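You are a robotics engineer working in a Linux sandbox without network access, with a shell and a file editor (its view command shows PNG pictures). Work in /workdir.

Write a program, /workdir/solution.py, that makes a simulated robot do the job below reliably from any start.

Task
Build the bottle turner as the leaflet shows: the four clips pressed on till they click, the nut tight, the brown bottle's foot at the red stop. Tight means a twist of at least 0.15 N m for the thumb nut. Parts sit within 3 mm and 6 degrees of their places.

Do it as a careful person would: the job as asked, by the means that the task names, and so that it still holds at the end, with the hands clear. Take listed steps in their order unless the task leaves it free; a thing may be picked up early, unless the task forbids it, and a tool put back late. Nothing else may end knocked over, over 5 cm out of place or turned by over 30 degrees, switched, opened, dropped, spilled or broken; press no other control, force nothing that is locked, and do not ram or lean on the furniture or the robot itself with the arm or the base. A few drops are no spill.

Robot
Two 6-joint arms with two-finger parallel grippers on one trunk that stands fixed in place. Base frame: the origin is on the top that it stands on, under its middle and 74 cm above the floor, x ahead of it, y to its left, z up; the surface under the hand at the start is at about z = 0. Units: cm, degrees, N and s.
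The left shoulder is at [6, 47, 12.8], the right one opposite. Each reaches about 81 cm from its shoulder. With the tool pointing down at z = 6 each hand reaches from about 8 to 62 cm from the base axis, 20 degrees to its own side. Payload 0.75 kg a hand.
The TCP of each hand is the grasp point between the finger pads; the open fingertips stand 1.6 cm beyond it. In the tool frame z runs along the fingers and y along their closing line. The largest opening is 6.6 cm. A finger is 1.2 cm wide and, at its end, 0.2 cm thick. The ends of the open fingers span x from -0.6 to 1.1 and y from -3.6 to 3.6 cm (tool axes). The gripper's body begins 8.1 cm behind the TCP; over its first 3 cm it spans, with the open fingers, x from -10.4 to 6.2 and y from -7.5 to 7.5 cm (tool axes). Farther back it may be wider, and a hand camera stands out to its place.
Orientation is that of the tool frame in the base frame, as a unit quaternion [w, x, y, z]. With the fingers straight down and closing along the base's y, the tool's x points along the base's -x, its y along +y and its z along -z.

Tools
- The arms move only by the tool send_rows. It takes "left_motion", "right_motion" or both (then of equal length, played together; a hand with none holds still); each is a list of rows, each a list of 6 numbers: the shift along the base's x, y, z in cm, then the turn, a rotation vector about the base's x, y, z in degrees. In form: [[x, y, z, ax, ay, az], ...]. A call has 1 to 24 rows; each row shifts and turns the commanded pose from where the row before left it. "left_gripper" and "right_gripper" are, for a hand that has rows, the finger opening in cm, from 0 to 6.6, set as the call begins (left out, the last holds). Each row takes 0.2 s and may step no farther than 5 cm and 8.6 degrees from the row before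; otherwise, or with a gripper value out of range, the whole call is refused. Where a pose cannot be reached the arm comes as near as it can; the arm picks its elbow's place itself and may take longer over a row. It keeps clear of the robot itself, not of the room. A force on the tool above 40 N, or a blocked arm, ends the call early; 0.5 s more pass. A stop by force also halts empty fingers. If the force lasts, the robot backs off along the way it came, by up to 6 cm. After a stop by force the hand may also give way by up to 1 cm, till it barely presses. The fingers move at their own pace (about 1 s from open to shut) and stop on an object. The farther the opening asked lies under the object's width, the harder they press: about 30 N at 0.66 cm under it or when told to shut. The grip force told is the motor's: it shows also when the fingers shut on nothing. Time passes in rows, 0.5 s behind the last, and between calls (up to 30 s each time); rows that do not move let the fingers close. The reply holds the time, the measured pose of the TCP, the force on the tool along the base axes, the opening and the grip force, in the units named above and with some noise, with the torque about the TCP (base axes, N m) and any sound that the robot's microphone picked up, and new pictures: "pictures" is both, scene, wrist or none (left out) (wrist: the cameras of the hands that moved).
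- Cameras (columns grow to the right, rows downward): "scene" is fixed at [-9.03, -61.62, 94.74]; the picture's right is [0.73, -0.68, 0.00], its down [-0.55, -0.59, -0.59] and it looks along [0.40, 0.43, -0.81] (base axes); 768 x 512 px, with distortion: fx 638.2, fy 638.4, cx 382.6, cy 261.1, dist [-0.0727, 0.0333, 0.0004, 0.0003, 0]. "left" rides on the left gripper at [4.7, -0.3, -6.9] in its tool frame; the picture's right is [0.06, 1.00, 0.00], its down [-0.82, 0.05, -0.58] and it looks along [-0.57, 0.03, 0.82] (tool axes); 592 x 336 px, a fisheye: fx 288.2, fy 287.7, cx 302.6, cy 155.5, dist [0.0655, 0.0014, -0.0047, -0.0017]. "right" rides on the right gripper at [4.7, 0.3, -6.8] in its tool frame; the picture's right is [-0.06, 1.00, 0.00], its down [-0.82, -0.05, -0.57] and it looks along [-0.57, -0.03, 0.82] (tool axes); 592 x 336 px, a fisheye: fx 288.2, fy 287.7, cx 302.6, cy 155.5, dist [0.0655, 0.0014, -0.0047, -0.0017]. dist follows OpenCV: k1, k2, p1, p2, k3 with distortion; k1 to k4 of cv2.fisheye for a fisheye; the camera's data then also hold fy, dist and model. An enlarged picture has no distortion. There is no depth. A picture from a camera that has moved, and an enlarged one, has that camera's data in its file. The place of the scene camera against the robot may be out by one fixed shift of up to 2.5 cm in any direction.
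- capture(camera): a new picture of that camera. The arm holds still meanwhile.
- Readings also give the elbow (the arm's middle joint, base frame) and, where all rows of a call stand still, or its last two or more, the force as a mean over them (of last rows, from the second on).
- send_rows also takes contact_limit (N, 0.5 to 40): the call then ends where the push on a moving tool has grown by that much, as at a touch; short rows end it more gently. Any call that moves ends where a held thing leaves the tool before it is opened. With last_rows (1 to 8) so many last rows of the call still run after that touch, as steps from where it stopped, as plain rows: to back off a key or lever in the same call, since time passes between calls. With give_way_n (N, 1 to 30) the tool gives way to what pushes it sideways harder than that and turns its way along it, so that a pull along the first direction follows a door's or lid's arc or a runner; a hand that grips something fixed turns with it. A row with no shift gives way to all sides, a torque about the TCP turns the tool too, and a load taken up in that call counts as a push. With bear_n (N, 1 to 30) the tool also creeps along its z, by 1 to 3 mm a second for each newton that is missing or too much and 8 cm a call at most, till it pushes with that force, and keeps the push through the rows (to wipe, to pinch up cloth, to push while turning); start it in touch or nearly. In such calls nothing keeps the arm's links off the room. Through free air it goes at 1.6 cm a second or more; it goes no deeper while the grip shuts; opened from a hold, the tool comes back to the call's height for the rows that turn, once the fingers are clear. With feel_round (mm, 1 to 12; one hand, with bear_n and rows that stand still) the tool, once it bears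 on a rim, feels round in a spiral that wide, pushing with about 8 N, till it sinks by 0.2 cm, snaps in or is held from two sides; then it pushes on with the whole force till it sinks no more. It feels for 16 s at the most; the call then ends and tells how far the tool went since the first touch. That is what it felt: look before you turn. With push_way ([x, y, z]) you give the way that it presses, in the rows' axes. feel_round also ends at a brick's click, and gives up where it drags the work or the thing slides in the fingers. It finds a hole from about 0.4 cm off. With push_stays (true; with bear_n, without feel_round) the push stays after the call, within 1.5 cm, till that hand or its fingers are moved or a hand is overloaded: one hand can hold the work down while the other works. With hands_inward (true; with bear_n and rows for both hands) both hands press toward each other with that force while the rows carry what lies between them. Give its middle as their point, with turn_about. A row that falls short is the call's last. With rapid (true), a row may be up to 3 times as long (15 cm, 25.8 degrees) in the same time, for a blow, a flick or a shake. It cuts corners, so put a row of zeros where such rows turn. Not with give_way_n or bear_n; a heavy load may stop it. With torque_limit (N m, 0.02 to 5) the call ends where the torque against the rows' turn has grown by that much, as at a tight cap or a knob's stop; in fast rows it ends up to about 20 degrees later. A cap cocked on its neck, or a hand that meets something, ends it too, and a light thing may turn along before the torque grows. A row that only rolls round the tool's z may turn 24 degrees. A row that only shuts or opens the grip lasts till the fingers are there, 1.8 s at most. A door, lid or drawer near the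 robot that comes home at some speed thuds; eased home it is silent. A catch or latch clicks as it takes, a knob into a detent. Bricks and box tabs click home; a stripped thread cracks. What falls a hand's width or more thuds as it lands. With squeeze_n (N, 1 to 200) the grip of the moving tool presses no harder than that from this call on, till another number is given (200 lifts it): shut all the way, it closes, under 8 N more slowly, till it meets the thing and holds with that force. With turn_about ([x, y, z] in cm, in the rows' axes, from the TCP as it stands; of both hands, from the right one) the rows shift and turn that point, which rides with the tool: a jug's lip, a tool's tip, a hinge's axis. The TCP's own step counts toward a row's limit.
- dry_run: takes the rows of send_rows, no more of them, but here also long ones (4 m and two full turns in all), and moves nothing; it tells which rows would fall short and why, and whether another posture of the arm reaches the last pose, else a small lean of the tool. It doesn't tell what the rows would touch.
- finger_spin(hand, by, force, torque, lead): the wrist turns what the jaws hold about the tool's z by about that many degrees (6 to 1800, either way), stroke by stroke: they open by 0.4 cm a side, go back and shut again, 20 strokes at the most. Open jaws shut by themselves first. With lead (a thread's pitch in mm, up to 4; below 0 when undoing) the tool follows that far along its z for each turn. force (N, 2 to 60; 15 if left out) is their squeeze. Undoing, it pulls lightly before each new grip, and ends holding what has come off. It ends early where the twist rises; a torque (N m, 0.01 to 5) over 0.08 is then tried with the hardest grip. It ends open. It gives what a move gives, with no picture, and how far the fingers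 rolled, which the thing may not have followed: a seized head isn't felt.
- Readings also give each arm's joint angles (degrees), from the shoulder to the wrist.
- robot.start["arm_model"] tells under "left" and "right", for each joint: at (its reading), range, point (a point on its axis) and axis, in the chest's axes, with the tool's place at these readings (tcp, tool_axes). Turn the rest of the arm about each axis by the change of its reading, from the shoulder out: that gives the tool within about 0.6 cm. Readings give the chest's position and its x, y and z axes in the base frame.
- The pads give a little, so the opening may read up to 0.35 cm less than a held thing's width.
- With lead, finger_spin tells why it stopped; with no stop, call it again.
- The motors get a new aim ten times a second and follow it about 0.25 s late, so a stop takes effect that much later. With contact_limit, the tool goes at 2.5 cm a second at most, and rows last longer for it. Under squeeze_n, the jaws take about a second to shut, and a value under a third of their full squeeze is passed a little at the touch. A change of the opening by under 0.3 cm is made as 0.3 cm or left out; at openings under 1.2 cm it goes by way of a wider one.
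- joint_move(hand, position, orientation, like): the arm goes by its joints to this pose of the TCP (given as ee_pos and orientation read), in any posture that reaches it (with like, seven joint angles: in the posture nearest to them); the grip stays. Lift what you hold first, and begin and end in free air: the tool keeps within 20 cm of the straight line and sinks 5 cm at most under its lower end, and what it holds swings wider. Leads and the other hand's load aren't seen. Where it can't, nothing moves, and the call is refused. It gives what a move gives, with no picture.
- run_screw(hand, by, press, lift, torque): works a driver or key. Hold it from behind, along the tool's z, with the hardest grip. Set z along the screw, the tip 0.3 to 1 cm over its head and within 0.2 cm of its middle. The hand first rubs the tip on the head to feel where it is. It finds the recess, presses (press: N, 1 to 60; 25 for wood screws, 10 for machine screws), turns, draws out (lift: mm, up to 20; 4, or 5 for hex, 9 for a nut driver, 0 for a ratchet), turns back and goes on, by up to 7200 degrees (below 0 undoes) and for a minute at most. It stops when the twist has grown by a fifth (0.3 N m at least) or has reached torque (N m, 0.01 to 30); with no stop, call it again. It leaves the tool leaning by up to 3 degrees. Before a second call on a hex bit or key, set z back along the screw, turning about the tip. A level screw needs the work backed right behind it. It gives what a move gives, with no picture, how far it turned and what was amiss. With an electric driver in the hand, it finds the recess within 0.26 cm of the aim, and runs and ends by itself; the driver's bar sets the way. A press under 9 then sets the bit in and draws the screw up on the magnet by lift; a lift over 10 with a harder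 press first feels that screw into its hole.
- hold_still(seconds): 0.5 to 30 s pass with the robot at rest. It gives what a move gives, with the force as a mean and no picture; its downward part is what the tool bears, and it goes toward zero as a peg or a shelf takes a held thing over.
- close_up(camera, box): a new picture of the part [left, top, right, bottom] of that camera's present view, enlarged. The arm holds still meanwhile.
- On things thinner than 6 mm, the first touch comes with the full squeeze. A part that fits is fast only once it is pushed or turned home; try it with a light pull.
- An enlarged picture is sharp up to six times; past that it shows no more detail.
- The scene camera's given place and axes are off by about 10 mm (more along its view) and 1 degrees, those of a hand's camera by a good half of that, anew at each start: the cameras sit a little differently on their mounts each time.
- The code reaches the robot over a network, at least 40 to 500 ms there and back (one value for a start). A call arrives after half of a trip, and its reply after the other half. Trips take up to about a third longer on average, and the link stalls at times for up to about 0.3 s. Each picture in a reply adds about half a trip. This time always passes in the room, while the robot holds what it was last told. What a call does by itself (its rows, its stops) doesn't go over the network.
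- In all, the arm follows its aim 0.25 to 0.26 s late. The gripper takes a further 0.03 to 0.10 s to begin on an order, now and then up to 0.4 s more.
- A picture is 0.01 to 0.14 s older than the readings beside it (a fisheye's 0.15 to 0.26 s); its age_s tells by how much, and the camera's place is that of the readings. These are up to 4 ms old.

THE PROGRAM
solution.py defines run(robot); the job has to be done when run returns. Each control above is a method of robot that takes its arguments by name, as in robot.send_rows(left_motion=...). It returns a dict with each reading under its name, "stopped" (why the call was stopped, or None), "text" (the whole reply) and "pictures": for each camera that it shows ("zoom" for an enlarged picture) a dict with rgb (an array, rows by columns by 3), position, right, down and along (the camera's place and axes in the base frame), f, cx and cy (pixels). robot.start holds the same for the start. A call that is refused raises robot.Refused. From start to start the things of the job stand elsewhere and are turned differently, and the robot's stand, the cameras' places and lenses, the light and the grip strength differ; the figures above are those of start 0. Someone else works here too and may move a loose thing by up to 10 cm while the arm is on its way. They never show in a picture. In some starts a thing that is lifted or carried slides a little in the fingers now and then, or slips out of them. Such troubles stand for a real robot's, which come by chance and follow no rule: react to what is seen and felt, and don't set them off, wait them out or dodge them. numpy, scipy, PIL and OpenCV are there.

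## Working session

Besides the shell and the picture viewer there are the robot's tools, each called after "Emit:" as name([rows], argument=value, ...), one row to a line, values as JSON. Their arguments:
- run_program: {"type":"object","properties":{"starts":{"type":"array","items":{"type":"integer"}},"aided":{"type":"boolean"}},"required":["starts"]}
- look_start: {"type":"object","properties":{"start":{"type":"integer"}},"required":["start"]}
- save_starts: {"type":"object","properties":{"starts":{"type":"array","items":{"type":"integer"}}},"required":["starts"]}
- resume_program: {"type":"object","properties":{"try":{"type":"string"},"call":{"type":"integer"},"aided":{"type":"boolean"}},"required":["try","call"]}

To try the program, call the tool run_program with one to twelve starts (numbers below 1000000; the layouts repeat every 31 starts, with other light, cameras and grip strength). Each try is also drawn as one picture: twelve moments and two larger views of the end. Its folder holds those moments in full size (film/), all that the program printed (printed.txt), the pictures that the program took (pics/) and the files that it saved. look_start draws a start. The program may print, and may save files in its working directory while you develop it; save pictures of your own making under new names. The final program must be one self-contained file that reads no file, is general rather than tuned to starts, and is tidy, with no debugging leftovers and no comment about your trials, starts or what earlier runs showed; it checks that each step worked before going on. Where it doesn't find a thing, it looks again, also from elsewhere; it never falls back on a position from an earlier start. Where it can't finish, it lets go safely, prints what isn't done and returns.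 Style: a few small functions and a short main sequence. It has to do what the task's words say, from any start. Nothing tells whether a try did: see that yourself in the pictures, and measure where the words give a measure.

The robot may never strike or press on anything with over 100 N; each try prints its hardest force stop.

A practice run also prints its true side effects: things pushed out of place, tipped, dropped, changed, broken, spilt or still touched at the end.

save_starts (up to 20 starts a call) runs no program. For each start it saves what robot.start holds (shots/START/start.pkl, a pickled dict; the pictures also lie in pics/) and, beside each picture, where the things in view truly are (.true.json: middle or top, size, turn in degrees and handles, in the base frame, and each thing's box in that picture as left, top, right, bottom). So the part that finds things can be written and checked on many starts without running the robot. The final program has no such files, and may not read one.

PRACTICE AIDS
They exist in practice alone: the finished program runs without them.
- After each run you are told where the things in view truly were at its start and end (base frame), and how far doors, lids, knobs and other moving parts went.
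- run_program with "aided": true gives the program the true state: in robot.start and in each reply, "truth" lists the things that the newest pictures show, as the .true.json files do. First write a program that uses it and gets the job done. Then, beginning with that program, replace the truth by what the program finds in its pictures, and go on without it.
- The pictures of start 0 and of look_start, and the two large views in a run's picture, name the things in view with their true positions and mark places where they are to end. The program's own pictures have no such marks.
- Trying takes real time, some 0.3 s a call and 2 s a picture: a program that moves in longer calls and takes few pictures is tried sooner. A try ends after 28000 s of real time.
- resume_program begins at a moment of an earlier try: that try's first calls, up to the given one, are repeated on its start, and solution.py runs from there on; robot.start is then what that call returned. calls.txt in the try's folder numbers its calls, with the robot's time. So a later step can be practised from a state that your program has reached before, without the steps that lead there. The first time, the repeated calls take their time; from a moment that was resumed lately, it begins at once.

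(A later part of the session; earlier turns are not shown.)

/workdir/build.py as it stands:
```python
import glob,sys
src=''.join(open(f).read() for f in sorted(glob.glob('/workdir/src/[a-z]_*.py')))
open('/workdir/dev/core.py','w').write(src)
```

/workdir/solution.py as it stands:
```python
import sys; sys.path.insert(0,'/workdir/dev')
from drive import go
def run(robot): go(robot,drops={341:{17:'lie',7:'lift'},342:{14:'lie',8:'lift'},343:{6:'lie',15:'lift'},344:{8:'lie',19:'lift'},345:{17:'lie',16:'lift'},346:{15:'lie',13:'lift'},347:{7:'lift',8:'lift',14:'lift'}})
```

```bash
cd /workdir && ls && wc -l src/*.py && cat devsol.sh
```

```text
build.py
dev
devsol.sh
final.py
montage.py
pics
runs
shots
solution.py
src
start0
tmp
truth.py
  177 src/a_geometry.py
  203 src/b_vision.py
  110 src/c_parts.py
  134 src/d_arm.py
   33 src/e_find.py
  129 src/f_hand.py
  159 src/g_bench.py
  170 src/h_survey.py
  499 src/i_work.py
   58 src/j_main.py
 1672 total
#!/bin/bash
# devsol.sh [args of go] : solution.py := dev wrapper
cd /workdir; python3 build.py
printf "import sys; sys.path.insert(0,'/workdir/dev')\nfrom drive import go\ndef run(robot): go(robot%s)\n" "${1:+,$1}" > solution.py
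```

```bash
cd /workdir && cat src/i_work.py
```

```text
# ---------------------------------------------------------------- taking a part


def recheck(picture, thing, covers, score):
    """See from close by whether a thing that fell lies another way up than it seemed."""
    kind, pose, rivals = thing.kind, thing.pose, []
    reach = np.linalg.norm(kind.shape.high - kind.shape.low) / 2.5  # a fit farther off has met a neighbour
    middle, level = (kind.shape.low + kind.shape.high) / 2, pose[:2, np.argmin(abs(pose[2, :3]))]
    for rest, turn in product(kind.rests, range(0, 360, 90)):
        guess = about_z(np.degrees(np.arctan2(level[1], level[0])) + turn) @ rest
        guess = moved(guess, (apply(pose, middle) - apply(guess, middle)) * [1, 1, 0])
        if guess[:3, 2] @ pose[:3, 2] < 0.7:
            rivals.append(sight(picture, Thing(kind, guess), covers, 0.7, 15))
    rivals = [found for found in rivals if np.linalg.norm(apply(found.pose, middle) - apply(pose, middle)) < reach]
    best = max(rivals, key=lambda found: found.score + 0.03 * is_upright(found.pose), default=None)
    if best and best.score > score + (0.1 if is_upright(pose) else 0.04):
        thing.pose = levelled(best.pose, kind)
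        raise Setback(f"the {kind.name} lies otherwise than it seemed")


def take(bench, plan, lift=4):
    """Look at the thing from nearer and nearer, grip it and lift it."""
    hand, thing, grasp = plan.hand, plan.thing, plan.turn @ plan.grasp
    print("== take", thing.kind.name, hand.side, "cost %.1f lean %d" % (plan.cost, np.degrees(np.arcsin(-plan.grasp[2, 0]))), plan.width, plan.opening, thing.pose[:3, 3], hand.reply.get("clock"), hand.robot.n)
    thing.failed_grasps.append(plan.grasp)
    make_way(bench, hand)
    bench.swing(hand, thing.pose @ grasp @ at(-BACK), width=plan.opening)
    for backs, doubt in (((2.8,), 0.35), ((1.2, 0), 0.12)):
        picture = hand.look(thing.pose)
        found = sight_closely(picture, thing, bench.covers(picture, thing), doubt)
        print("see %.2f %.2f %d" % (found.share, found.score, found.seen), gap(thing.pose, found.pose))
        if thing.fallen:
            recheck(picture, thing, bench.covers(picture, thing), max(found.score, FAINT))
        if found.score < FAINT:
            bench.blanks.append(thing.pose[:3, 3])
            thing.lose()
            raise Setback(f"the {thing.kind.name} isn't where it was")
        thing.pose = found.pose
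        for back in backs:
            hand.settle(thing.pose @ grasp @ at(-back), 0.25 if back else 0.12)
    if thing.kind.support and is_ready(thing):
        thing.home = thing.pose
    hold = inv(hand.pose) @ thing.pose @ plan.turn
    if not hand.grab(plan.width, 0.35):
        print("grip", hand.width, hand.reply[hand.side + "_finger_force"], hand.reply["stopped"])
        hand.grip(plan.opening)
        raise Setback(f"the fingers missed the {thing.kind.name}")
    print("grip", hand.width, gap(inv(plan.grasp), hold))
    hand.load, hand.hold, hand.held_width, thing.handled = thing, hold, hand.width, True
    thing.failed_grasps.pop()
    hand.glide(moved(hand.pose, (0, 0, lift)))


def let_go(hand):
    """Take the load off the arm, open the fingers a little and draw them back."""
    hand.load = None
    hand.follow([hand.joints] * 3, free=False, width=opening(hand.held_width + 0.1, 0.8))
    hand.glide(hand.pose @ at(-BACK), free=False)


def turned_goal(bench, hand, goal):
    """The goal, turned as suits the way the load is held, and the effort there."""
    efforts = bench.put_efforts(hand, hand.load, goal, inv(hand.hold), hand.held_width)
    return goal @ hand.load.kind.turns[np.argmin(efforts)], min(efforts)


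def set_down(bench, hand, spot):
    """Put the load down on the table."""
    thing, goal = hand.load, turned_goal(bench, hand, spot)[0]
    print("== set down", thing.kind.name, goal[:3, 3])
    bench.swing(hand, moved(goal, (0, 0, 4)) @ inv(hand.hold))
    hand.look(goal)
    hand.settle(moved(goal, (0, 0, 0.8)) @ inv(hand.hold), 0.3)
    lowest = apply(goal @ inv(hand.hold), finger_shape(round(hand.width, 1)).points)[:, 2].min()
    sink(hand, goal, 0, max(0.15, thing.kind.floor, 0.35 - lowest))
    let_go(hand)
    thing.pose, thing.failed_grasps = goal, []


def put_aside(bench, hand):
    """Put the load back on its support or on a free spot of the table: as it lay at first, or at worst as it hangs."""
    thing, hanging = hand.load, from_axes((hand.pose @ hand.hold)[:3, :3].T, (0, 0, 0))
    hanging[2, 3] = -apply(hanging, thing.kind.shape.points)[:, 2].min()
    for spots in (bench.free_spots(thing, thing.kind.rests[0]) if thing.home is None else [thing.home],
                  bench.free_spots(thing, hanging)):
        effort, spot = min(((turned_goal(bench, hand, spot)[1], spot) for spot in spots),
                           key=lambda each: each[0], default=(np.inf, None))
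        if effort < np.inf:
            set_down(bench, hand, spot)
            if not is_ready(thing):
                thing.lose()
            return
    raise Setback(f"there is no room to put the {thing.kind.name} down")


def restage(bench, things, goal, bound):
    """The best way to move one of the things to a spot from where it is easier to take to the goal, or at least more upright."""
    best = None
    for thing in things:
        kind, middle = thing.kind, (thing.pose + goal)[:3, 3] / 2
        for rest in kind.rests[bool(kind.support):1 if is_ready(thing) else None]:
            for spot in sorted(bench.free_spots(thing, rest), key=lambda each: np.linalg.norm(each[:3, 3] - middle))[:8]:
                onward = min(bench.plan(thing, spot, goal, kind.grips, bound).cost, 30 - 10 * rest[2, 2])
                if onward < bound:
                    first = bench.plan(thing, thing.pose, spot, kind.grips + kind.spare_grips, bound - onward)
                    if first.hand:
                        best, bound = (first, spot), first.cost + onward
    return best


def fetch(bench, kind, goal):
    """Take up a loose thing of this kind in a grip that suits the goal; gives the hand."""
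    for _ in range(4):
        if any(thing.pose is None for thing in bench.loose(kind)):
            search(bench, [kind])
        things = [thing for thing in bench.loose(kind) if thing.pose is not None]
        things = ([thing for thing in things if np.linalg.norm(gap(thing.pose, goal)[:3]) < 3]
                  or [thing for thing in things if thing.score > CLEAR] or things)
        plans = [bench.plan(thing, thing.pose, goal, kind.grips) for thing in things]
        plan = min(plans, key=lambda each: each.cost, default=Plan(np.inf))
        detour = restage(bench, things, goal, plan.cost - 1) if plan.cost > 3.5 else None
        if detour:
            first, spot = detour
            take(bench, first)
            set_down(bench, first.hand, spot)
        elif plan.hand:
            take(bench, plan)
            return plan.hand
        else:
            for thing in things:
                thing.lose()
            break
    raise Setback(f"no {kind.name} is found within reach")


# ---------------------------------------------------------------- fitting a part


# Shifts ahead, to the left and up, as the hand faces: to look past its load, and to try again for a hole.
LOOKOUTS = [(0, 0, 0), (0, 4.5, 0), (0, -4.5, 0), (-9, 6, 2), (-9, -6, 2), (-16, 12, 2), (-16, -12, 2), (5, 9, 4), (5, -9, 4)]
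ASIDES = [(0, 0, 0)] * 3 + [(x * step, y * step, 0) for step in (0.12, 0.24) for x, y in [(1, 0), (-1, 0), (0, 1), (0, -1)]]
TWIST, TIGHT = 0.22, 0.25  # N m at which a quick stroke on the nut ends, and a slow one
PITCH = 0.1


def over(goal, kind, up):
    return moved(goal, goal[:3, 0] * kind.slant * max(up, 0) + [0, 0, up])


def height(hand, goal):
    """How far the load is above its goal."""
    return (hand.pose @ hand.hold)[2, 3] - goal[2, 3]


def as_faced(tool, shift):
    return apply(about_z(heading_of(tool @ about_y(180))), shift)


def sink(hand, goal, force, floor):
    """Lower the load in small steps to that height over the goal; where it is held up, bear on it with at most that force."""
    kind, push = hand.load.kind, 0
    while (before := height(hand, goal)) > floor and push <= (force if before > 0.1 else min(force, 8)):
        up = max(before - (0.7 if 1 < before < kind.depth - 0.6 else 0.35), floor - 0.15)
        hand.follow([hand.solve(over(goal, kind, up) @ inv(hand.hold))], free=False, push=push)
        print("  sink", push, gap(np.eye(4), inv(goal) @ hand.pose @ hand.hold), hand.reply[hand.side + "_ft_force"], hand.reply["stopped"] or "", hand.heard)
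        push = 0 if height(hand, goal) < before - 0.15 else push + 4


def locate(bench, hand, host, seat, otherwise=None, picture=None):
    """Look where a seat on its host appears; gives otherwise if too much is hidden to tell."""
    picture = picture or hand.look(host.pose @ seat)
    base = found = sight(picture, bench.base, bench.covers(picture, bench.base, hand.load), 0.3, 1.5)
    print("base %.2f %.2f %.2f %.2f" % (found.share, found.score, found.whole, found.doubt(host.stance @ seat)), gap(bench.base.pose, found.pose))
    if base.whole > 0.06 and base.score < CLEAR:
        hand.glide(moved(hand.pose, (0, 0, 5)), free=False)
        find_base(bench)
        raise Setback("the base isn't where it was")
    if base.doubt(np.eye(4)) < 0.2:
        bench.shift_base(levelled(base.pose, BASE))
    if host is not bench.base:
        guess = base.pose @ host.seat
        link = carry(guess, base.pose)
        found = fit(picture, host.kind.shape, guess, link @ base.cov @ link.T + spread(guess, guess, *host.play),
                    bench.covers(picture, host, hand.load))
        print("host %.2f %.2f %d %.2f" % (found.share, found.score, found.seen, found.doubt(seat)), gap(np.eye(4), inv(guess) @ found.pose))
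    if found.doubt(seat) < 0.12 and found.score > FAINT:
        anchor = inv(base.pose) @ found.pose @ at(host.kind.anchor)
        host.stance = frame(anchor[:3, 3], (0, 0, heading_of(anchor))) @ at(-host.kind.anchor)
    elif otherwise is None or base.doubt(host.stance @ seat) > 0.18:
        return otherwise
    return base.pose @ host.stance @ seat


def approach(bench, hand, host, seat):
    """Bring the load over its seat, and give the seat's pose; if the load hides it from everywhere, the other hand looks."""
    kind = hand.load.kind
    for shift in LOOKOUTS:
        pose = over(host.pose @ seat, kind, kind.depth + 4) @ inv(hand.hold)
        pose = moved(pose, as_faced(pose, shift))
        if bench.risk(hand, hand.solve(pose)) < 20 and (hand.solve(pose)[2] > 33 or not any(shift)):
            bench.swing(hand, pose)
            goal = locate(bench, hand, host, seat)
            check_reach(hand, over(host.pose @ seat, kind, kind.depth + 2) @ inv(hand.hold))
            if goal is not None:
                break
    else:
        find_base(bench)
        goal = host.pose @ seat
    if any(shift):
        bench.swing(hand, over(goal, kind, kind.depth + 3) @ inv(hand.hold))
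    return goal


def seated(kind, miss, grace=(0, 0, 0)):
    """Whether a thing that is off its seat by this pose sits well; grace adds to its leeway."""
    miss, (aside, up, tilt) = gap(np.eye(4), miss), np.add(kind.leeway, grace)
    angles = miss[3:5 if kind.symmetry < 90 else 6]
    return abs(miss[:2]).max() < aside and -0.7 < miss[2] < up and np.linalg.norm(angles) < tilt


def check_reach(hand, pose):
    if hand.strain(hand.solve(pose)) == np.inf:
        raise Setback(f"the {hand.load.kind.name} can't be brought to its place as it is held")


def lower(bench, hand, host, seat, goal, shift):
    """Lower the load to the mouth of its seat, looking on the way, and on into it, shifted thus; gives the seat's pose."""
    kind = hand.load.kind
    for up in (1.9, 1.1, 0.45):
        if up < 1.9:
            goal = locate(bench, hand, host, seat, goal)
        hover = over(moved(goal, shift), kind, kind.depth + up) @ inv(hand.hold)
        check_reach(hand, hover)
        hand.glide(hover)
        print("  hover", gap(np.eye(4), inv(goal) @ hand.pose @ hand.hold))
    hand.settle(hover, 0.13, hand.hold[:3, 3], 0.3)
    for step in kind.entry:
        hand.glide(moved(goal, shift) @ step @ inv(hand.hold), free=False)
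        print("  entry", gap(np.eye(4), inv(goal) @ hand.pose @ hand.hold), hand.reply[hand.side + "_ft_force"])
    sink(hand, moved(goal, shift), min(kind.push, 8), kind.floor)
    if 0.2 < height(hand, goal) < kind.depth - 0.4:
        sink(hand, goal, kind.push, kind.floor)
    return locate(bench, hand, host, seat, goal)


def insert(bench, hand, host, seat):
    """Bring the load into its seat by eye; after a miss, lift it, allow for how it drifted and try a little to one side."""
    kind = hand.load.kind
    goal, effort = turned_goal(bench, hand, host.pose @ seat)
    print("== insert", kind.name, "effort %.1f" % effort, hand.robot.n)
    if effort == np.inf:
        put_aside(bench, hand)
        raise Setback(f"the {kind.name} needs another grip")
    seat = inv(host.pose) @ goal @ about_z(STROKE * (kind is NUT))
    goal, drift = approach(bench, hand, host, seat), np.zeros(3)
    hold = hand.hold
    for aside in ASIDES:
        aside = as_faced(hand.pose, aside)
        goal = lower(bench, hand, host, seat, goal, aside - drift)
        print("in", gap(np.eye(4), inv(goal) @ hand.load.pose), drift)
        if seated(kind, inv(goal) @ hand.load.pose) or "snap" in hand.heard:
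            return goal
        miss = (hand.load.pose - over(goal, kind, height(hand, goal)))[:3, 3] - aside
        drift = np.clip(drift + 0.5 * miss, -0.3, 0.3)
        hand.glide(moved(hand.pose, (0, 0, kind.depth + 2.8 - height(hand, goal))), free=False)
        if np.linalg.norm(gap(hold, hand.hold)[3:]) > 25:
            break
    put_aside(bench, hand)
    raise Setback(f"the {kind.name} didn't go in")


def inspect(bench, hand, thing, host, seat):
    """Check by eye, from two places if need be, that the thing sits in its seat; if not, it counts as loose again."""
    for again in (False, True):
        if again:
            bench.swing(hand, overlook(hand, thing.pose[:3, 3], thing.pose[2, 3] + thing.kind.shape.high[2] + 8))
        picture = hand.look(thing.pose)
        goal = locate(bench, hand, host, seat, host.pose @ seat, picture)
        found, askew = (fit(picture, thing.kind.shape, goal, spread(goal, goal, *doubts), bench.covers(picture, thing))
                        for doubts in [((0.2, 0.15, 0.2), (4, 1, 2)), ((0.6, 0.6, 0.3), 12)])
        print("final %.2f %.2f %d" % (found.share, found.score, found.seen), gap(np.eye(4), inv(goal) @ found.pose), "%.2f" % askew.score, gap(np.eye(4), inv(goal) @ askew.pose) if askew.score > found.score + 0.03 else "")
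        if askew.score > found.score + 0.08:
            found = askew
        if found.score > FAINT and seated(thing.kind, inv(goal) @ found.pose, (0.15, 0, 4)):
            return
    thing.lose()
    if found.score > FAINT:
        thing.pose = found.pose
    raise Setback(f"the {thing.kind.name} didn't stay in its place")


def mount(bench, kind, host, seat, finish=None):
    """Fit a thing of this kind into the seat on its host."""
    hand = next((hand for hand in bench.hands if hand.load), None) or fetch(bench, kind, host.pose @ seat)
    thing, hand.heard = hand.load, ""
    goal = insert(bench, hand, host, seat)
    if finish:
        finish(hand, goal, host)
    thing.seat = thing.stance = inv(bench.base.pose) @ host.pose @ seat
    thing.pose = bench.base.pose @ thing.seat
    let_go(hand)
    thing.snapped = "snap" in hand.heard
    if not thing.snapped:
        inspect(bench, hand, thing, host, seat)
    return thing


def reach_for(bench, thing, grips):
    """The easiest way to grip a thing where it sits."""
    plan = bench.plan(thing, thing.pose, thing.pose, grips)
    if not plan.hand:
        raise Setback(f"the {thing.kind.name} is out of reach")
    return plan


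def bear_down(hand):
    """Press straight down, harder and harder, till something snaps."""
    start = aim = hand.pose
    for force in (8, 16, 22, 27, 32, 36):
        hand.follow([hand.solve(aim)], free=False, push=force)
        drift = apply(hand.pose, PAD) - apply(start, PAD)
        print("  press", force, drift, gap(start, hand.pose)[3:], hand.reply[hand.side + "_ft_force"], hand.reply["stopped"] or "", hand.heard)
        if "snap" in hand.heard or hand.reply["stopped"] or np.linalg.norm(drift) > 0.6:
            break
        aim = moved(aim, -drift * [0.6, 0.6, 0])
    hand.follow([hand.solve(start)] * 2, free=False)


def press(bench, clip):
    """Set the fingertips on the clip and press it till it snaps."""
    plan = reach_for(bench, clip, [((0, 0, 1.9), 0, 1.2)])
    hand, grasp = plan.hand, plan.turn @ plan.grasp
    tip = np.array([0.28 - 0.5 * np.sign(round(grasp[2, 0], 3)), 0, 1.55])
    grasp = moved(grasp, [0, 0, 1.4] - apply(grasp, tip))
    print("== press", hand.side, "cost %.1f lean %d" % (plan.cost, np.degrees(np.arcsin(-plan.grasp[2, 0]))), hand.robot.n)
    make_way(bench, hand)
    bench.swing(hand, clip.pose @ at(4) @ grasp, width=2.8)
    goal = locate(bench, hand, clip, np.eye(4), clip.pose)
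    hand.glide(goal @ at(2) @ grasp, width=1.6)
    goal = locate(bench, hand, clip, np.eye(4), goal)
    if not seated(CLIP, inv(clip.seat) @ clip.stance):
        clip.seat, clip.pose = None, goal
        raise Setback("a clip sits too far aside to be pressed")
    for up in (1, 0.4):
        hand.glide(goal @ at(up) @ grasp)
    hand.heard = ""
    hand.glide(goal @ at(-0.1) @ grasp, free=False)
    print("  touch", gap(np.eye(4), inv(goal) @ hand.pose @ inv(grasp)))
    bear_down(hand)
    hand.glide(moved(hand.pose, (0, 0, 5)), free=False)
    clip.snapped = "snap" in hand.heard
    if not clip.snapped:
        raise Setback("a clip didn't click")


def fit_clip(bench, block):
    """Set a clip on the block, unless one waits there, and press it home."""
    waiting = [thing for thing in bench.fitted() if thing.kind is CLIP and not thing.snapped]
    clip = waiting[0] if waiting else mount(bench, CLIP, block, at(4.2))
    if not clip.snapped:
        press(bench, clip)


def line_up(hand, goal, base):
    """Hold the bottle just clear of the rollers, exactly at its place along them."""
    hand.settle(moved(goal, (0, 0, 0.2)) @ inv(hand.hold), 0.07, hand.hold[:3, 3], 0.4)


def foot_miss(bench, bottle):
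    """Look down on the bottle's foot; gives how far it is from its place at the stop."""
    foot = bottle.pose @ frame((-10, 0, 0))
    views = [(hand, pointing(foot[:3, 3], heading_of(foot) + heading, lean) @ at(-8))
             for heading, lean in ((0, -25), (45, 0), (90, 15)) for hand in bench.hands]
    hand, pose = min(views, key=lambda view: bench.risk(view[0], view[0].solve(view[1])))
    make_way(bench, hand)
    bench.swing(hand, pose, width=OPEN)
    picture = hand.look(foot)
    goal = locate(bench, hand, bench.base, bottle.seat, bottle.pose, picture)
    found = fit(picture, BOTTLE.shape, goal, spread(goal, goal, (0.3, 0.1, 0.1), (1, 0.5, 1)), bench.covers(picture, bottle))
    print("foot", hand.side, round(heading_of(inv(foot) @ pose @ about_y(180))), "%.2f" % found.score, gap(np.eye(4), inv(goal) @ found.pose), hand.robot.n)
    return (inv(goal) @ found.pose)[0, 3]


def lay_bottle(bench):
    """Lay the bottle on the rollers, and lift it along them till its foot is seen to be at the stop."""
    bottle, seat = bench.one(BOTTLE), frame((-0.06, -2, 8.65))
    if bottle.seat is None:
        mount(bench, BOTTLE, bench.base, seat, line_up)
    for allowed in (0.12, 0.12, 0.15, 0.2):
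        miss = foot_miss(bench, bottle)
        if abs(miss) < allowed:
            return
        plan, bottle.seat = reach_for(bench, bottle, BOTTLE.grips), None
        take(bench, plan, 0.3)
        line_up(plan.hand, bottle.pose @ frame((-miss, 0, 0)), bench.base)
        let_go(plan.hand)
        bottle.seat, bottle.pose = seat, bench.base.pose @ seat
    raise Setback("the bottle's foot isn't at the stop")


def stroke(hand, axis, hold, end, **options):
    """Turn the hand about the z of this frame till what it holds has that heading."""
    start = heading_of(inv(axis) @ hand.pose @ hold)
    headings = np.r_[np.linspace(start, end, int(abs(end - start) / 7.5) + 2)[1:], end]
    hand.follow([hand.solve(axis @ about_z(heading) @ inv(hold)) for heading in headings], free=False, **options)
    print("  stroke", gap(np.eye(4), inv(axis) @ hand.pose @ hold), "%.2f" % np.dot(hand.reply[hand.side + "_moment"], hand.pose[:3, 2]), hand.width, (hand.reply["stopped"] or "")[:70], hand.heard)


def engage(hand, goal, arm):
    """Give the nut its first turn, pressing lightly."""
    stroke(hand, goal @ at(-0.3, (0, 0, -STROKE)), hand.hold, -STROKE, torque_limit=TWIST)


def square_up(hand, goal, arm):
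    """With the hopper in its hole, swing the arm square to the base; leave the hopper against the way the post leans."""
    hole = frame((0, -7.5, 0))
    aside = (inv(arm.stance @ hole) @ arm.seat @ hole)[0, 3]
    print("  square up", aside)
    hand.glide(moved(goal, arm.pose[:3, :2] @ [aside + 0.08, 0.3]) @ inv(hand.hold), free=False)


def twist(hand):
    """How hard the nut resists the hand's turn."""
    return -np.dot(hand.reply[hand.side + "_moment"], hand.pose[:3, 2])


def pull_tight(hand, axis, hold, idle):
    """Turn the nut on in small steps, with no stop to jerk it back; gives the most twist that is felt twice running."""
    felt, most = [0], 0
    for heading in range(STROKE - 3, -10, -3):
        hand.follow([hand.solve(axis @ about_z(heading) @ inv(hold))] * 2, free=False)
        felt.append(twist(hand) - idle)
        most = max(most, min(felt[-2:]))
        if most > TIGHT:
            break
    print("  pull %.2f idle %.2f" % (most, idle), np.round(felt[1:], 2), gap(np.eye(4), inv(axis) @ hand.pose @ hold), hand.reply[hand.side + "_finger_force"], hand.heard)
    return most


def tighten(bench, arm):
    """Set the nut on its stud, run it down in quick strokes till it resists, and pull it tight in slow ones."""
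    nut = bench.one(NUT)
    if nut.seat is None:
        mount(bench, NUT, arm, at(1.15), engage)
    plan = reach_for(bench, nut, NUT.grips)
    grasp = at(0.25 * abs(plan.grasp[2, 0])) @ plan.grasp  # a leaning fingertip reaches lower
    hand, hold, idle, firm = plan.hand, inv(grasp), [], 0
    seat = NUT.turns[np.argmin(bench.put_efforts(hand, nut, nut.pose, grasp, plan.width))]
    print("== tighten cost %.1f lean %d" % (plan.cost, np.degrees(np.arcsin(-plan.grasp[2, 0]))), hand.robot.n)
    make_way(bench, hand)
    bench.swing(hand, nut.pose @ seat @ about_z(STROKE) @ grasp @ at(-3), width=3.6)
    for _ in range(28):
        stud = locate(bench, hand, arm, np.eye(4), arm.pose)
        axis = stud @ about_z(-heading_of(inv(bench.base.pose) @ stud)) @ at(nut.seat[2, 3] - arm.seat[2, 3]) @ seat
        hand.settle(axis @ about_z(STROKE) @ grasp, 0.12)
        if not hand.grab(plan.width, 0.5):
            hand.grip(3.6)
            break
        if firm:
            felt = pull_tight(hand, axis, hold, np.clip(np.median(idle), 0, 0.06))
        else:
            stroke(hand, axis, hold, -STROKE, torque_limit=TWIST)
            felt = TWIST if hand.reply["stopped"] else twist(hand) - np.median(idle or 0)
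            idle.append(twist(hand))
        sunk = (STROKE - heading_of(inv(axis) @ hand.pose @ hold)) / 360 * PITCH
        nut.seat[2, 3] = max(nut.seat[2, 3] - sunk, arm.seat[2, 3] + 0.6)
        firm = firm + 1 if felt > 0.17 else 0
        hand.grip(3.6)
        if (firm > 2 or firm > 1 and felt > TIGHT) and nut.seat[2, 3] < arm.seat[2, 3] + 0.68:
            arm.play = 0.15, (0.6, 0.4, 3)
            return hand.glide(hand.pose @ at(-BACK), free=False)
        if not hand.command_known:
            hand.pin_command()
        stroke(hand, axis @ at(0.7), hold, STROKE)
    hand.glide(hand.pose @ at(-BACK), free=False)
    inspect(bench, hand, nut, arm, inv(arm.seat) @ nut.seat)
    raise Setback("the thumb nut isn't tight")


def straighten(bench, arm):
    """The nut drags the arm round as it bites: take the arm by its end and swing it back, a little past square for the play."""
    plan = reach_for(bench, arm, [((0, -7.5, 0.15), turn, 3) for turn in (90, 270)])
    hand, grasp = plan.hand, plan.grasp
    make_way(bench, hand)
    bench.swing(hand, arm.pose @ grasp @ at(-4), width=plan.opening)
    for allowed in (1.5, 2.2, 3, 4):
        pose = locate(bench, hand, arm, np.eye(4), arm.pose)
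        skew = heading_of(inv(arm.seat) @ arm.stance)
        print("skew %.1f" % skew, hand.side, "cost %.1f" % plan.cost)
        if abs(skew) < allowed:
            return
        hand.settle(pose @ grasp, 0.12)
        hand.grip(0)
        hand.glide(pose @ about_z(-skew - 2.5 * np.sign(skew)) @ grasp, 0.15, free=False)
        hand.grip(plan.opening)
        hand.glide(hand.pose @ at(-4), free=False)
    raise Setback("the hopper arm isn't square to the base")
```

```bash
cd /workdir && cat src/j_main.py src/c_parts.py
```

```text
# ---------------------------------------------------------------- the job


class GiveUp(Exception):
    """A step failed time after time."""


def persist(bench, step, *arguments):
    """Do a step; after a setback lift the hands clear and try again."""
    for attempt in range(10):
        try:
            for hand in bench.hands:
                if attempt and hand.pose[2, 3] < 20:
                    hand.glide(moved(hand.pose, (0, 0, 5)), free=False)
            return step(bench, *arguments)
        except (Setback, bench.robot.Refused) as setback:
            print(f"Setback: {setback}.")
            reason = str(setback)
    raise GiveUp(reason)


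def build(bench):
    base = bench.base
    blocks = [persist(bench, mount, BLOCK, base, frame((x, y, 1.2))) for x, y in BLOCK_HOLES]
    persist(bench, mount, PEG, base, frame((-11, -2, 1.2)))
    for y in (0.6, -4.6):
        persist(bench, mount, ROLLER, base, frame((-5, y, 5.4)))
    for block in reversed(blocks):
        persist(bench, fit_clip, block)
    persist(bench, mount, PAN, base, frame((10, -2, 1.2)))
    post = persist(bench, mount, POST, base, frame((7.8, 5.5, 1.2)))
    persist(bench, lay_bottle)
    arm = persist(bench, mount, ARM, post, at(12.2))
    persist(bench, tighten, arm)
    persist(bench, straighten, arm)
    persist(bench, mount, HOPPER, arm, frame((0, -7.5, -2)), square_up)


def withdraw(bench, hand):
    """Put down what the hand holds, and park it."""
    if hand.load:
        put_aside(bench, hand)
    park(bench, hand)


def run(robot):
    bench = Bench(robot)
    try:
        persist(bench, survey_base)
        persist(bench, search, list(STOCK))
        build(bench)
    except GiveUp as reason:
        print(f"Not done: {reason}. Still to fit:", ", ".join(thing.kind.name for thing in bench.loose(*STOCK)))
    for hand in bench.hands:
        with suppress(GiveUp):
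            persist(bench, withdraw, hand)


# ---------------------------------------------------------------- the hand and the parts


def fingers(width):
    pieces = []
    for way in (1, -1):
        sections = [(-8, -2.7, 2.6, 0.9, 3.0), (-5.5, -2.8, 3.0, 0.7, 2.9), (-3, -1.86, 1.69, 0.45, 2.16),
                    (1.55, -0.21, 0.78, 0, 0.165)]
        rings = [rect(x1 - x0, y1 - y0, z, (x0 + x1) / 2, way * (width + y0 + y1) / 2) for z, x0, x1, y0, y1 in sections]
        pieces += [loft("", rings[:3]), loft("black", rings[2:])]
    return pieces


class Kind:
    """A kind of thing: its shape and colour, how it lies ready, and how it is gripped.

    rest is its height when it lies ready, and tumbles are the poses that it may come to after a fall;
    symmetry is the turn about z that leaves it as it was; each grip is a point, a heading and a width,
    and spare grips only serve to move it on the table;
    depth is how far it goes down into its seat, on a slant along its x or through the entry poses,
    under at most that push, and till it is no higher than floor;
    play is its shift and turn there, and leeway how far aside, how high and how tilted it may seem;
    anchor is the height at which it bears the next part;
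    support is what it lies ready on.
    """

    def __init__(self, name, *pieces, step=0.15, colour="", rest=0, tumbles=(), symmetry=180, grips=(), spare_grips=(),
                 depth=1.2, slant=0, entry=(), push=16, floor=-0.5, play=(0.04, 1), leeway=(0.3, 0.3, 5), anchor=0, support=()):
        self.name, self.shape, self.colour, self.rests = name, Shape(step, *pieces), colour, [at(rest), *tumbles]
        self.symmetry, self.grips, self.spare_grips = symmetry, list(grips), list(spare_grips)
        self.depth, self.slant, self.entry, self.push, self.floor = depth, slant, entry, push, floor
        self.play, self.leeway, self.anchor = play, leeway, anchor
        self.turns = [about_z(turn) for turn in range(0, 360, symmetry)]
        self.slides = (0, -1.6, 1.6) if self.shape.high[0] > 6 else (0,)  # a long outline fits nearly as well further along x
        self.support = support and Kind("support", *support, step=2)


def at(z, turn=(0, 0, 0)):
    return frame((0, 0, z), turn)


BLOCK_HOLES = [(3.4, 0.6), (3.4, -4.6), (-13.4, 0.6), (-13.4, -4.6)]
STAND = [turned("", [(7, -0.5), (7, 2)])]
BASE = Kind("base",
            loft("", [rect(32, 16, z, radius=0.8) for z in (0, 2.4)]),
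            loft("", [rect(4.2, 3.8, z, 7.8, 5.5, 0.3) for z in (2.4, 4.6)]),
            rim("lit wood", rect(32, 16, 2.4, radius=0.8), hole=False),
            rim("lit wood", rect(4.2, 3.8, 4.6, 7.8, 5.5, 0.3), hole=False),
            *(rim("lit wood", ring) for ring in [rect(1.46, 2.26, 2.4, x, y) for x, y in BLOCK_HOLES] + [
                circle(1.48, 2.4, -11, -2), rect(9.12, 5.72, 2.4, 10, -2), rect(2.26, 1.86, 4.6, 7.8, 5.5)]),
            step=0.25, colour="wood", symmetry=360)
PEG = Kind("stop peg", turned("any", [(1.4, 0), (1.4, 5.8)]), turned("red", [(1.8, 5.8), (1.8, 8.25), (1.5, 8.4)]),
           colour="red", rest=0.5, tumbles=[at(0.7, (0, 88, 0))], symmetry=20, grips=[((0, 0, 6.7), 0, 1.8)],
           spare_grips=[((0, 0, z), 0, 1.4) for z in (1.5, 4)], support=STAND)
BLOCK = Kind("bearing block", loft("green", [rect(1.3, 2.1, 0), rect(1.4, 2.2, 0.05), rect(1.4, 2.2, 3.8)]),
             *(loft("green", [rect(1.4, 0.665, z, 0, way * 0.7675) for z in (3.8, 4.79)] + [rect(1.4, 0.41, 5, 0, way * 0.8)])
               for way in (1, -1)),
             colour="green", tumbles=[at(0.7, (0, 90, 0)), at(1.1, (90, 0, 0))],
             grips=[((0, 0, 3), 0, 2.2), ((0, 0, 3), 90, 1.4)], anchor=4.2)
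ROLLER = Kind("roller", turned("black", [(2.65, -7.6), (2.8, -7.52), (2.8, 7.52), (2.65, 7.6)], ALONG_X),
              turned("any", [(0.8, -9.1), (0.8, 9.1)], ALONG_X),
              step=0.3, colour="black", rest=2.3, tumbles=[at(1.4)], grips=[((0, 0, -0.45), 0, 2.8)], depth=2.2,
              spare_grips=[((x, 0, 0), 0, 2.8) for x in (0, -4, 4)],
              support=[box("", (-10.5, -3.2, -2.3), (10.5, 3.2, -1.6)), box("", (7.8, -3.2, -1.6), (9.1, 3.2, 0.5)),
                       box("", (-9.1, -3.2, -1.6), (-7.8, 3.2, 0.5))])
CLIP = Kind("clip", loft("orange", [rect(1.4, 2.9, 1.1), rect(1.4, 2.9, 1.35), rect(1.3, 2.8, 1.4)]),
            box("orange", (-0.7, 1.12, 0), (0.7, 1.45, 1.1)), box("orange", (-0.7, -1.45, 0), (0.7, -1.12, 1.1)),
            colour="orange", tumbles=[at(0.7, (0, 90, 0)), at(1.4, (0, 180, 0)), at(1.45, (90, 0, 0))],
            grips=[((0, 0, 0.88), 0, 2.9)], depth=1.1, push=4, floor=0.15,
            play=((0.25, 0.08, 0.1), 2), leeway=(0.24, 0.3, 5), anchor=1.4,
            spare_grips=[((0, y, 0.85), 90 + skew, 1.4) for y in (-0.75, 0.75) for skew in (0, 18, -18, 34, -34)]
            + [((0, 0, 0.85), skew, 2.9) for skew in (12, -12)])
POST = Kind("hopper post", box("lit brown", (-1.1, -0.9, 0), (1.1, 0.9, 11.6)),
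            loft("any", [rect(1.2, 1.2, 11.6), rect(1.2, 1.2, 12.55), rect(0.9, 0.9, 12.7)]),
            turned("any", [(0.6, 12.7), (0.6, 13.28), (0.48, 13.4)]),
            colour="brown", rest=0.5, tumbles=[at(1.1, (0, 90, 0)), at(0.9, (90, 0, 0))],
            grips=[((0, 0, 8.5), 0, 1.8), ((0, 0, 8.5), 90, 2.2)], depth=3.4, anchor=12.2, support=STAND,
            spare_grips=[((0, 0, z), turn, width) for z in (2, 5) for turn, width in ((0, 1.8), (90, 2.2))])
PAN = Kind("catch pan", loft("", [rect(9, 5.6, z, radius=0.43) for z in (0, 3)]),
           rim("white", rect(9, 5.6, 3, radius=0.43), hole=False), rim("white", rect(8.44, 5.04, 3, radius=0.2)),
           colour="white", grips=[((0, 0, 2.1), 0, 5.6)],
           entry=[frame((-0.3, -0.25, 2.1), (-4, 5, 0)), frame((-0.3, -0.25, 1.42), (-4, 5, 0)),
                  frame((-0.3, 0.22, 1.35), (-4, 5, 0)), frame((-0.3, 0.15, 1), (0, 5, 0)),
                  frame((0.25, 0.1, 1), (0, 5, 0)), frame((0.2, 0.05, 0.6))])
BOTTLE = Kind("bottle",
              turned("glass", [(4.6, -10), (5.06, -9.95), (5.45, -9.82), (5.71, -9.63), (5.8, -9.4), (5.8, 0.57),
                               (5.47, 1.32), (2.91, 3.5), (2.5, 8.6), (2.6, 10)], ALONG_X),
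              band("blue", 5.59, 1.13, -1), band("blue", 4.13, 2.49, 1),
              step=0.3, colour="glass", rest=3.7, tumbles=[at(2.9)], symmetry=360,
              grips=[((-2, 0, -0.5), turn, 5.8) for turn in (0, 180)], depth=3.85, slant=0.2, push=4, floor=0.7,
              leeway=(0.5, 0.9, 5), support=[box("", (-11.5, -4, -3.7), (1, 4, -2.8))])
ARM = Kind("hopper arm", loft("blue", [rect(3, 10.7, z, 0, -3.85, 0.6) for z in (-0.6, 0.6)]),
           rim("lit blue", rect(1.3, 1.3, 0.6)), rim("lit blue", circle(1.95, 0.6, 0, -7.5)),
           colour="blue", rest=0.6, symmetry=360, grips=[((0, -0.5, 0.15), turn, 3) for turn in (90, 270)],
           spare_grips=[((0, y, 0.15), turn, 3) for y in (-4, -7) for turn in (90, 270)], depth=2,
           play=(0.15, (5, 1, 3)), leeway=(0.3, 0.3, 11))
NUT = Kind("thumb nut", turned("lit yellow", [(2.58, 0), (2.53, 1.33)]),
           turned("lit yellow", [(1.06, 1.53), (1.32, 1.68), (0.96, 1.82), (0.4, 1.9)]),
           colour="yellow", tumbles=[at(1.28, (0, 90, 0)), at(1.8, (0, 148, 0))], symmetry=20,
           grips=[((0, 0, 0.95), 0, 2.5)], depth=0.2, push=4, leeway=(0.24, 0.5, 5))
HOPPER = Kind("hopper", turned("yellow", [(0.9, 0), (0.9, 1)]), turned("yellow", [(1.8, 1), (1.8, 2.6)]),
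              turned("yellow", [(2.8, 2.6), (5, 4.8), (5, 6.4)]),
              colour="yellow", rest=0.5, tumbles=[at(0.4, (0, 66, 0))], symmetry=20,
              grips=[((0, 0, 5.3), 0, 5)], depth=2, push=4, floor=0.1, leeway=(0.45, 0.5, 5), support=STAND)
LEAFLET = Kind("leaflet", loft("paper", [rect(0.2, 42.2, z) for z in (0, 30.3)], about_y(30)), step=0.5)
EASEL = Kind("easel", loft("", [rect(20, 45, 0, 8.8), rect(3, 45, 27.5, 16)]), step=3)
PEDESTAL = Kind("pedestal", turned("", [(20.8, 0), (23, 3), (23, 6), (21.4, 10), (15, 12), (12, 18)]), step=5)
POLE = Kind("pole", turned("", [(10, 0), (10, 60)]), step=20)
```

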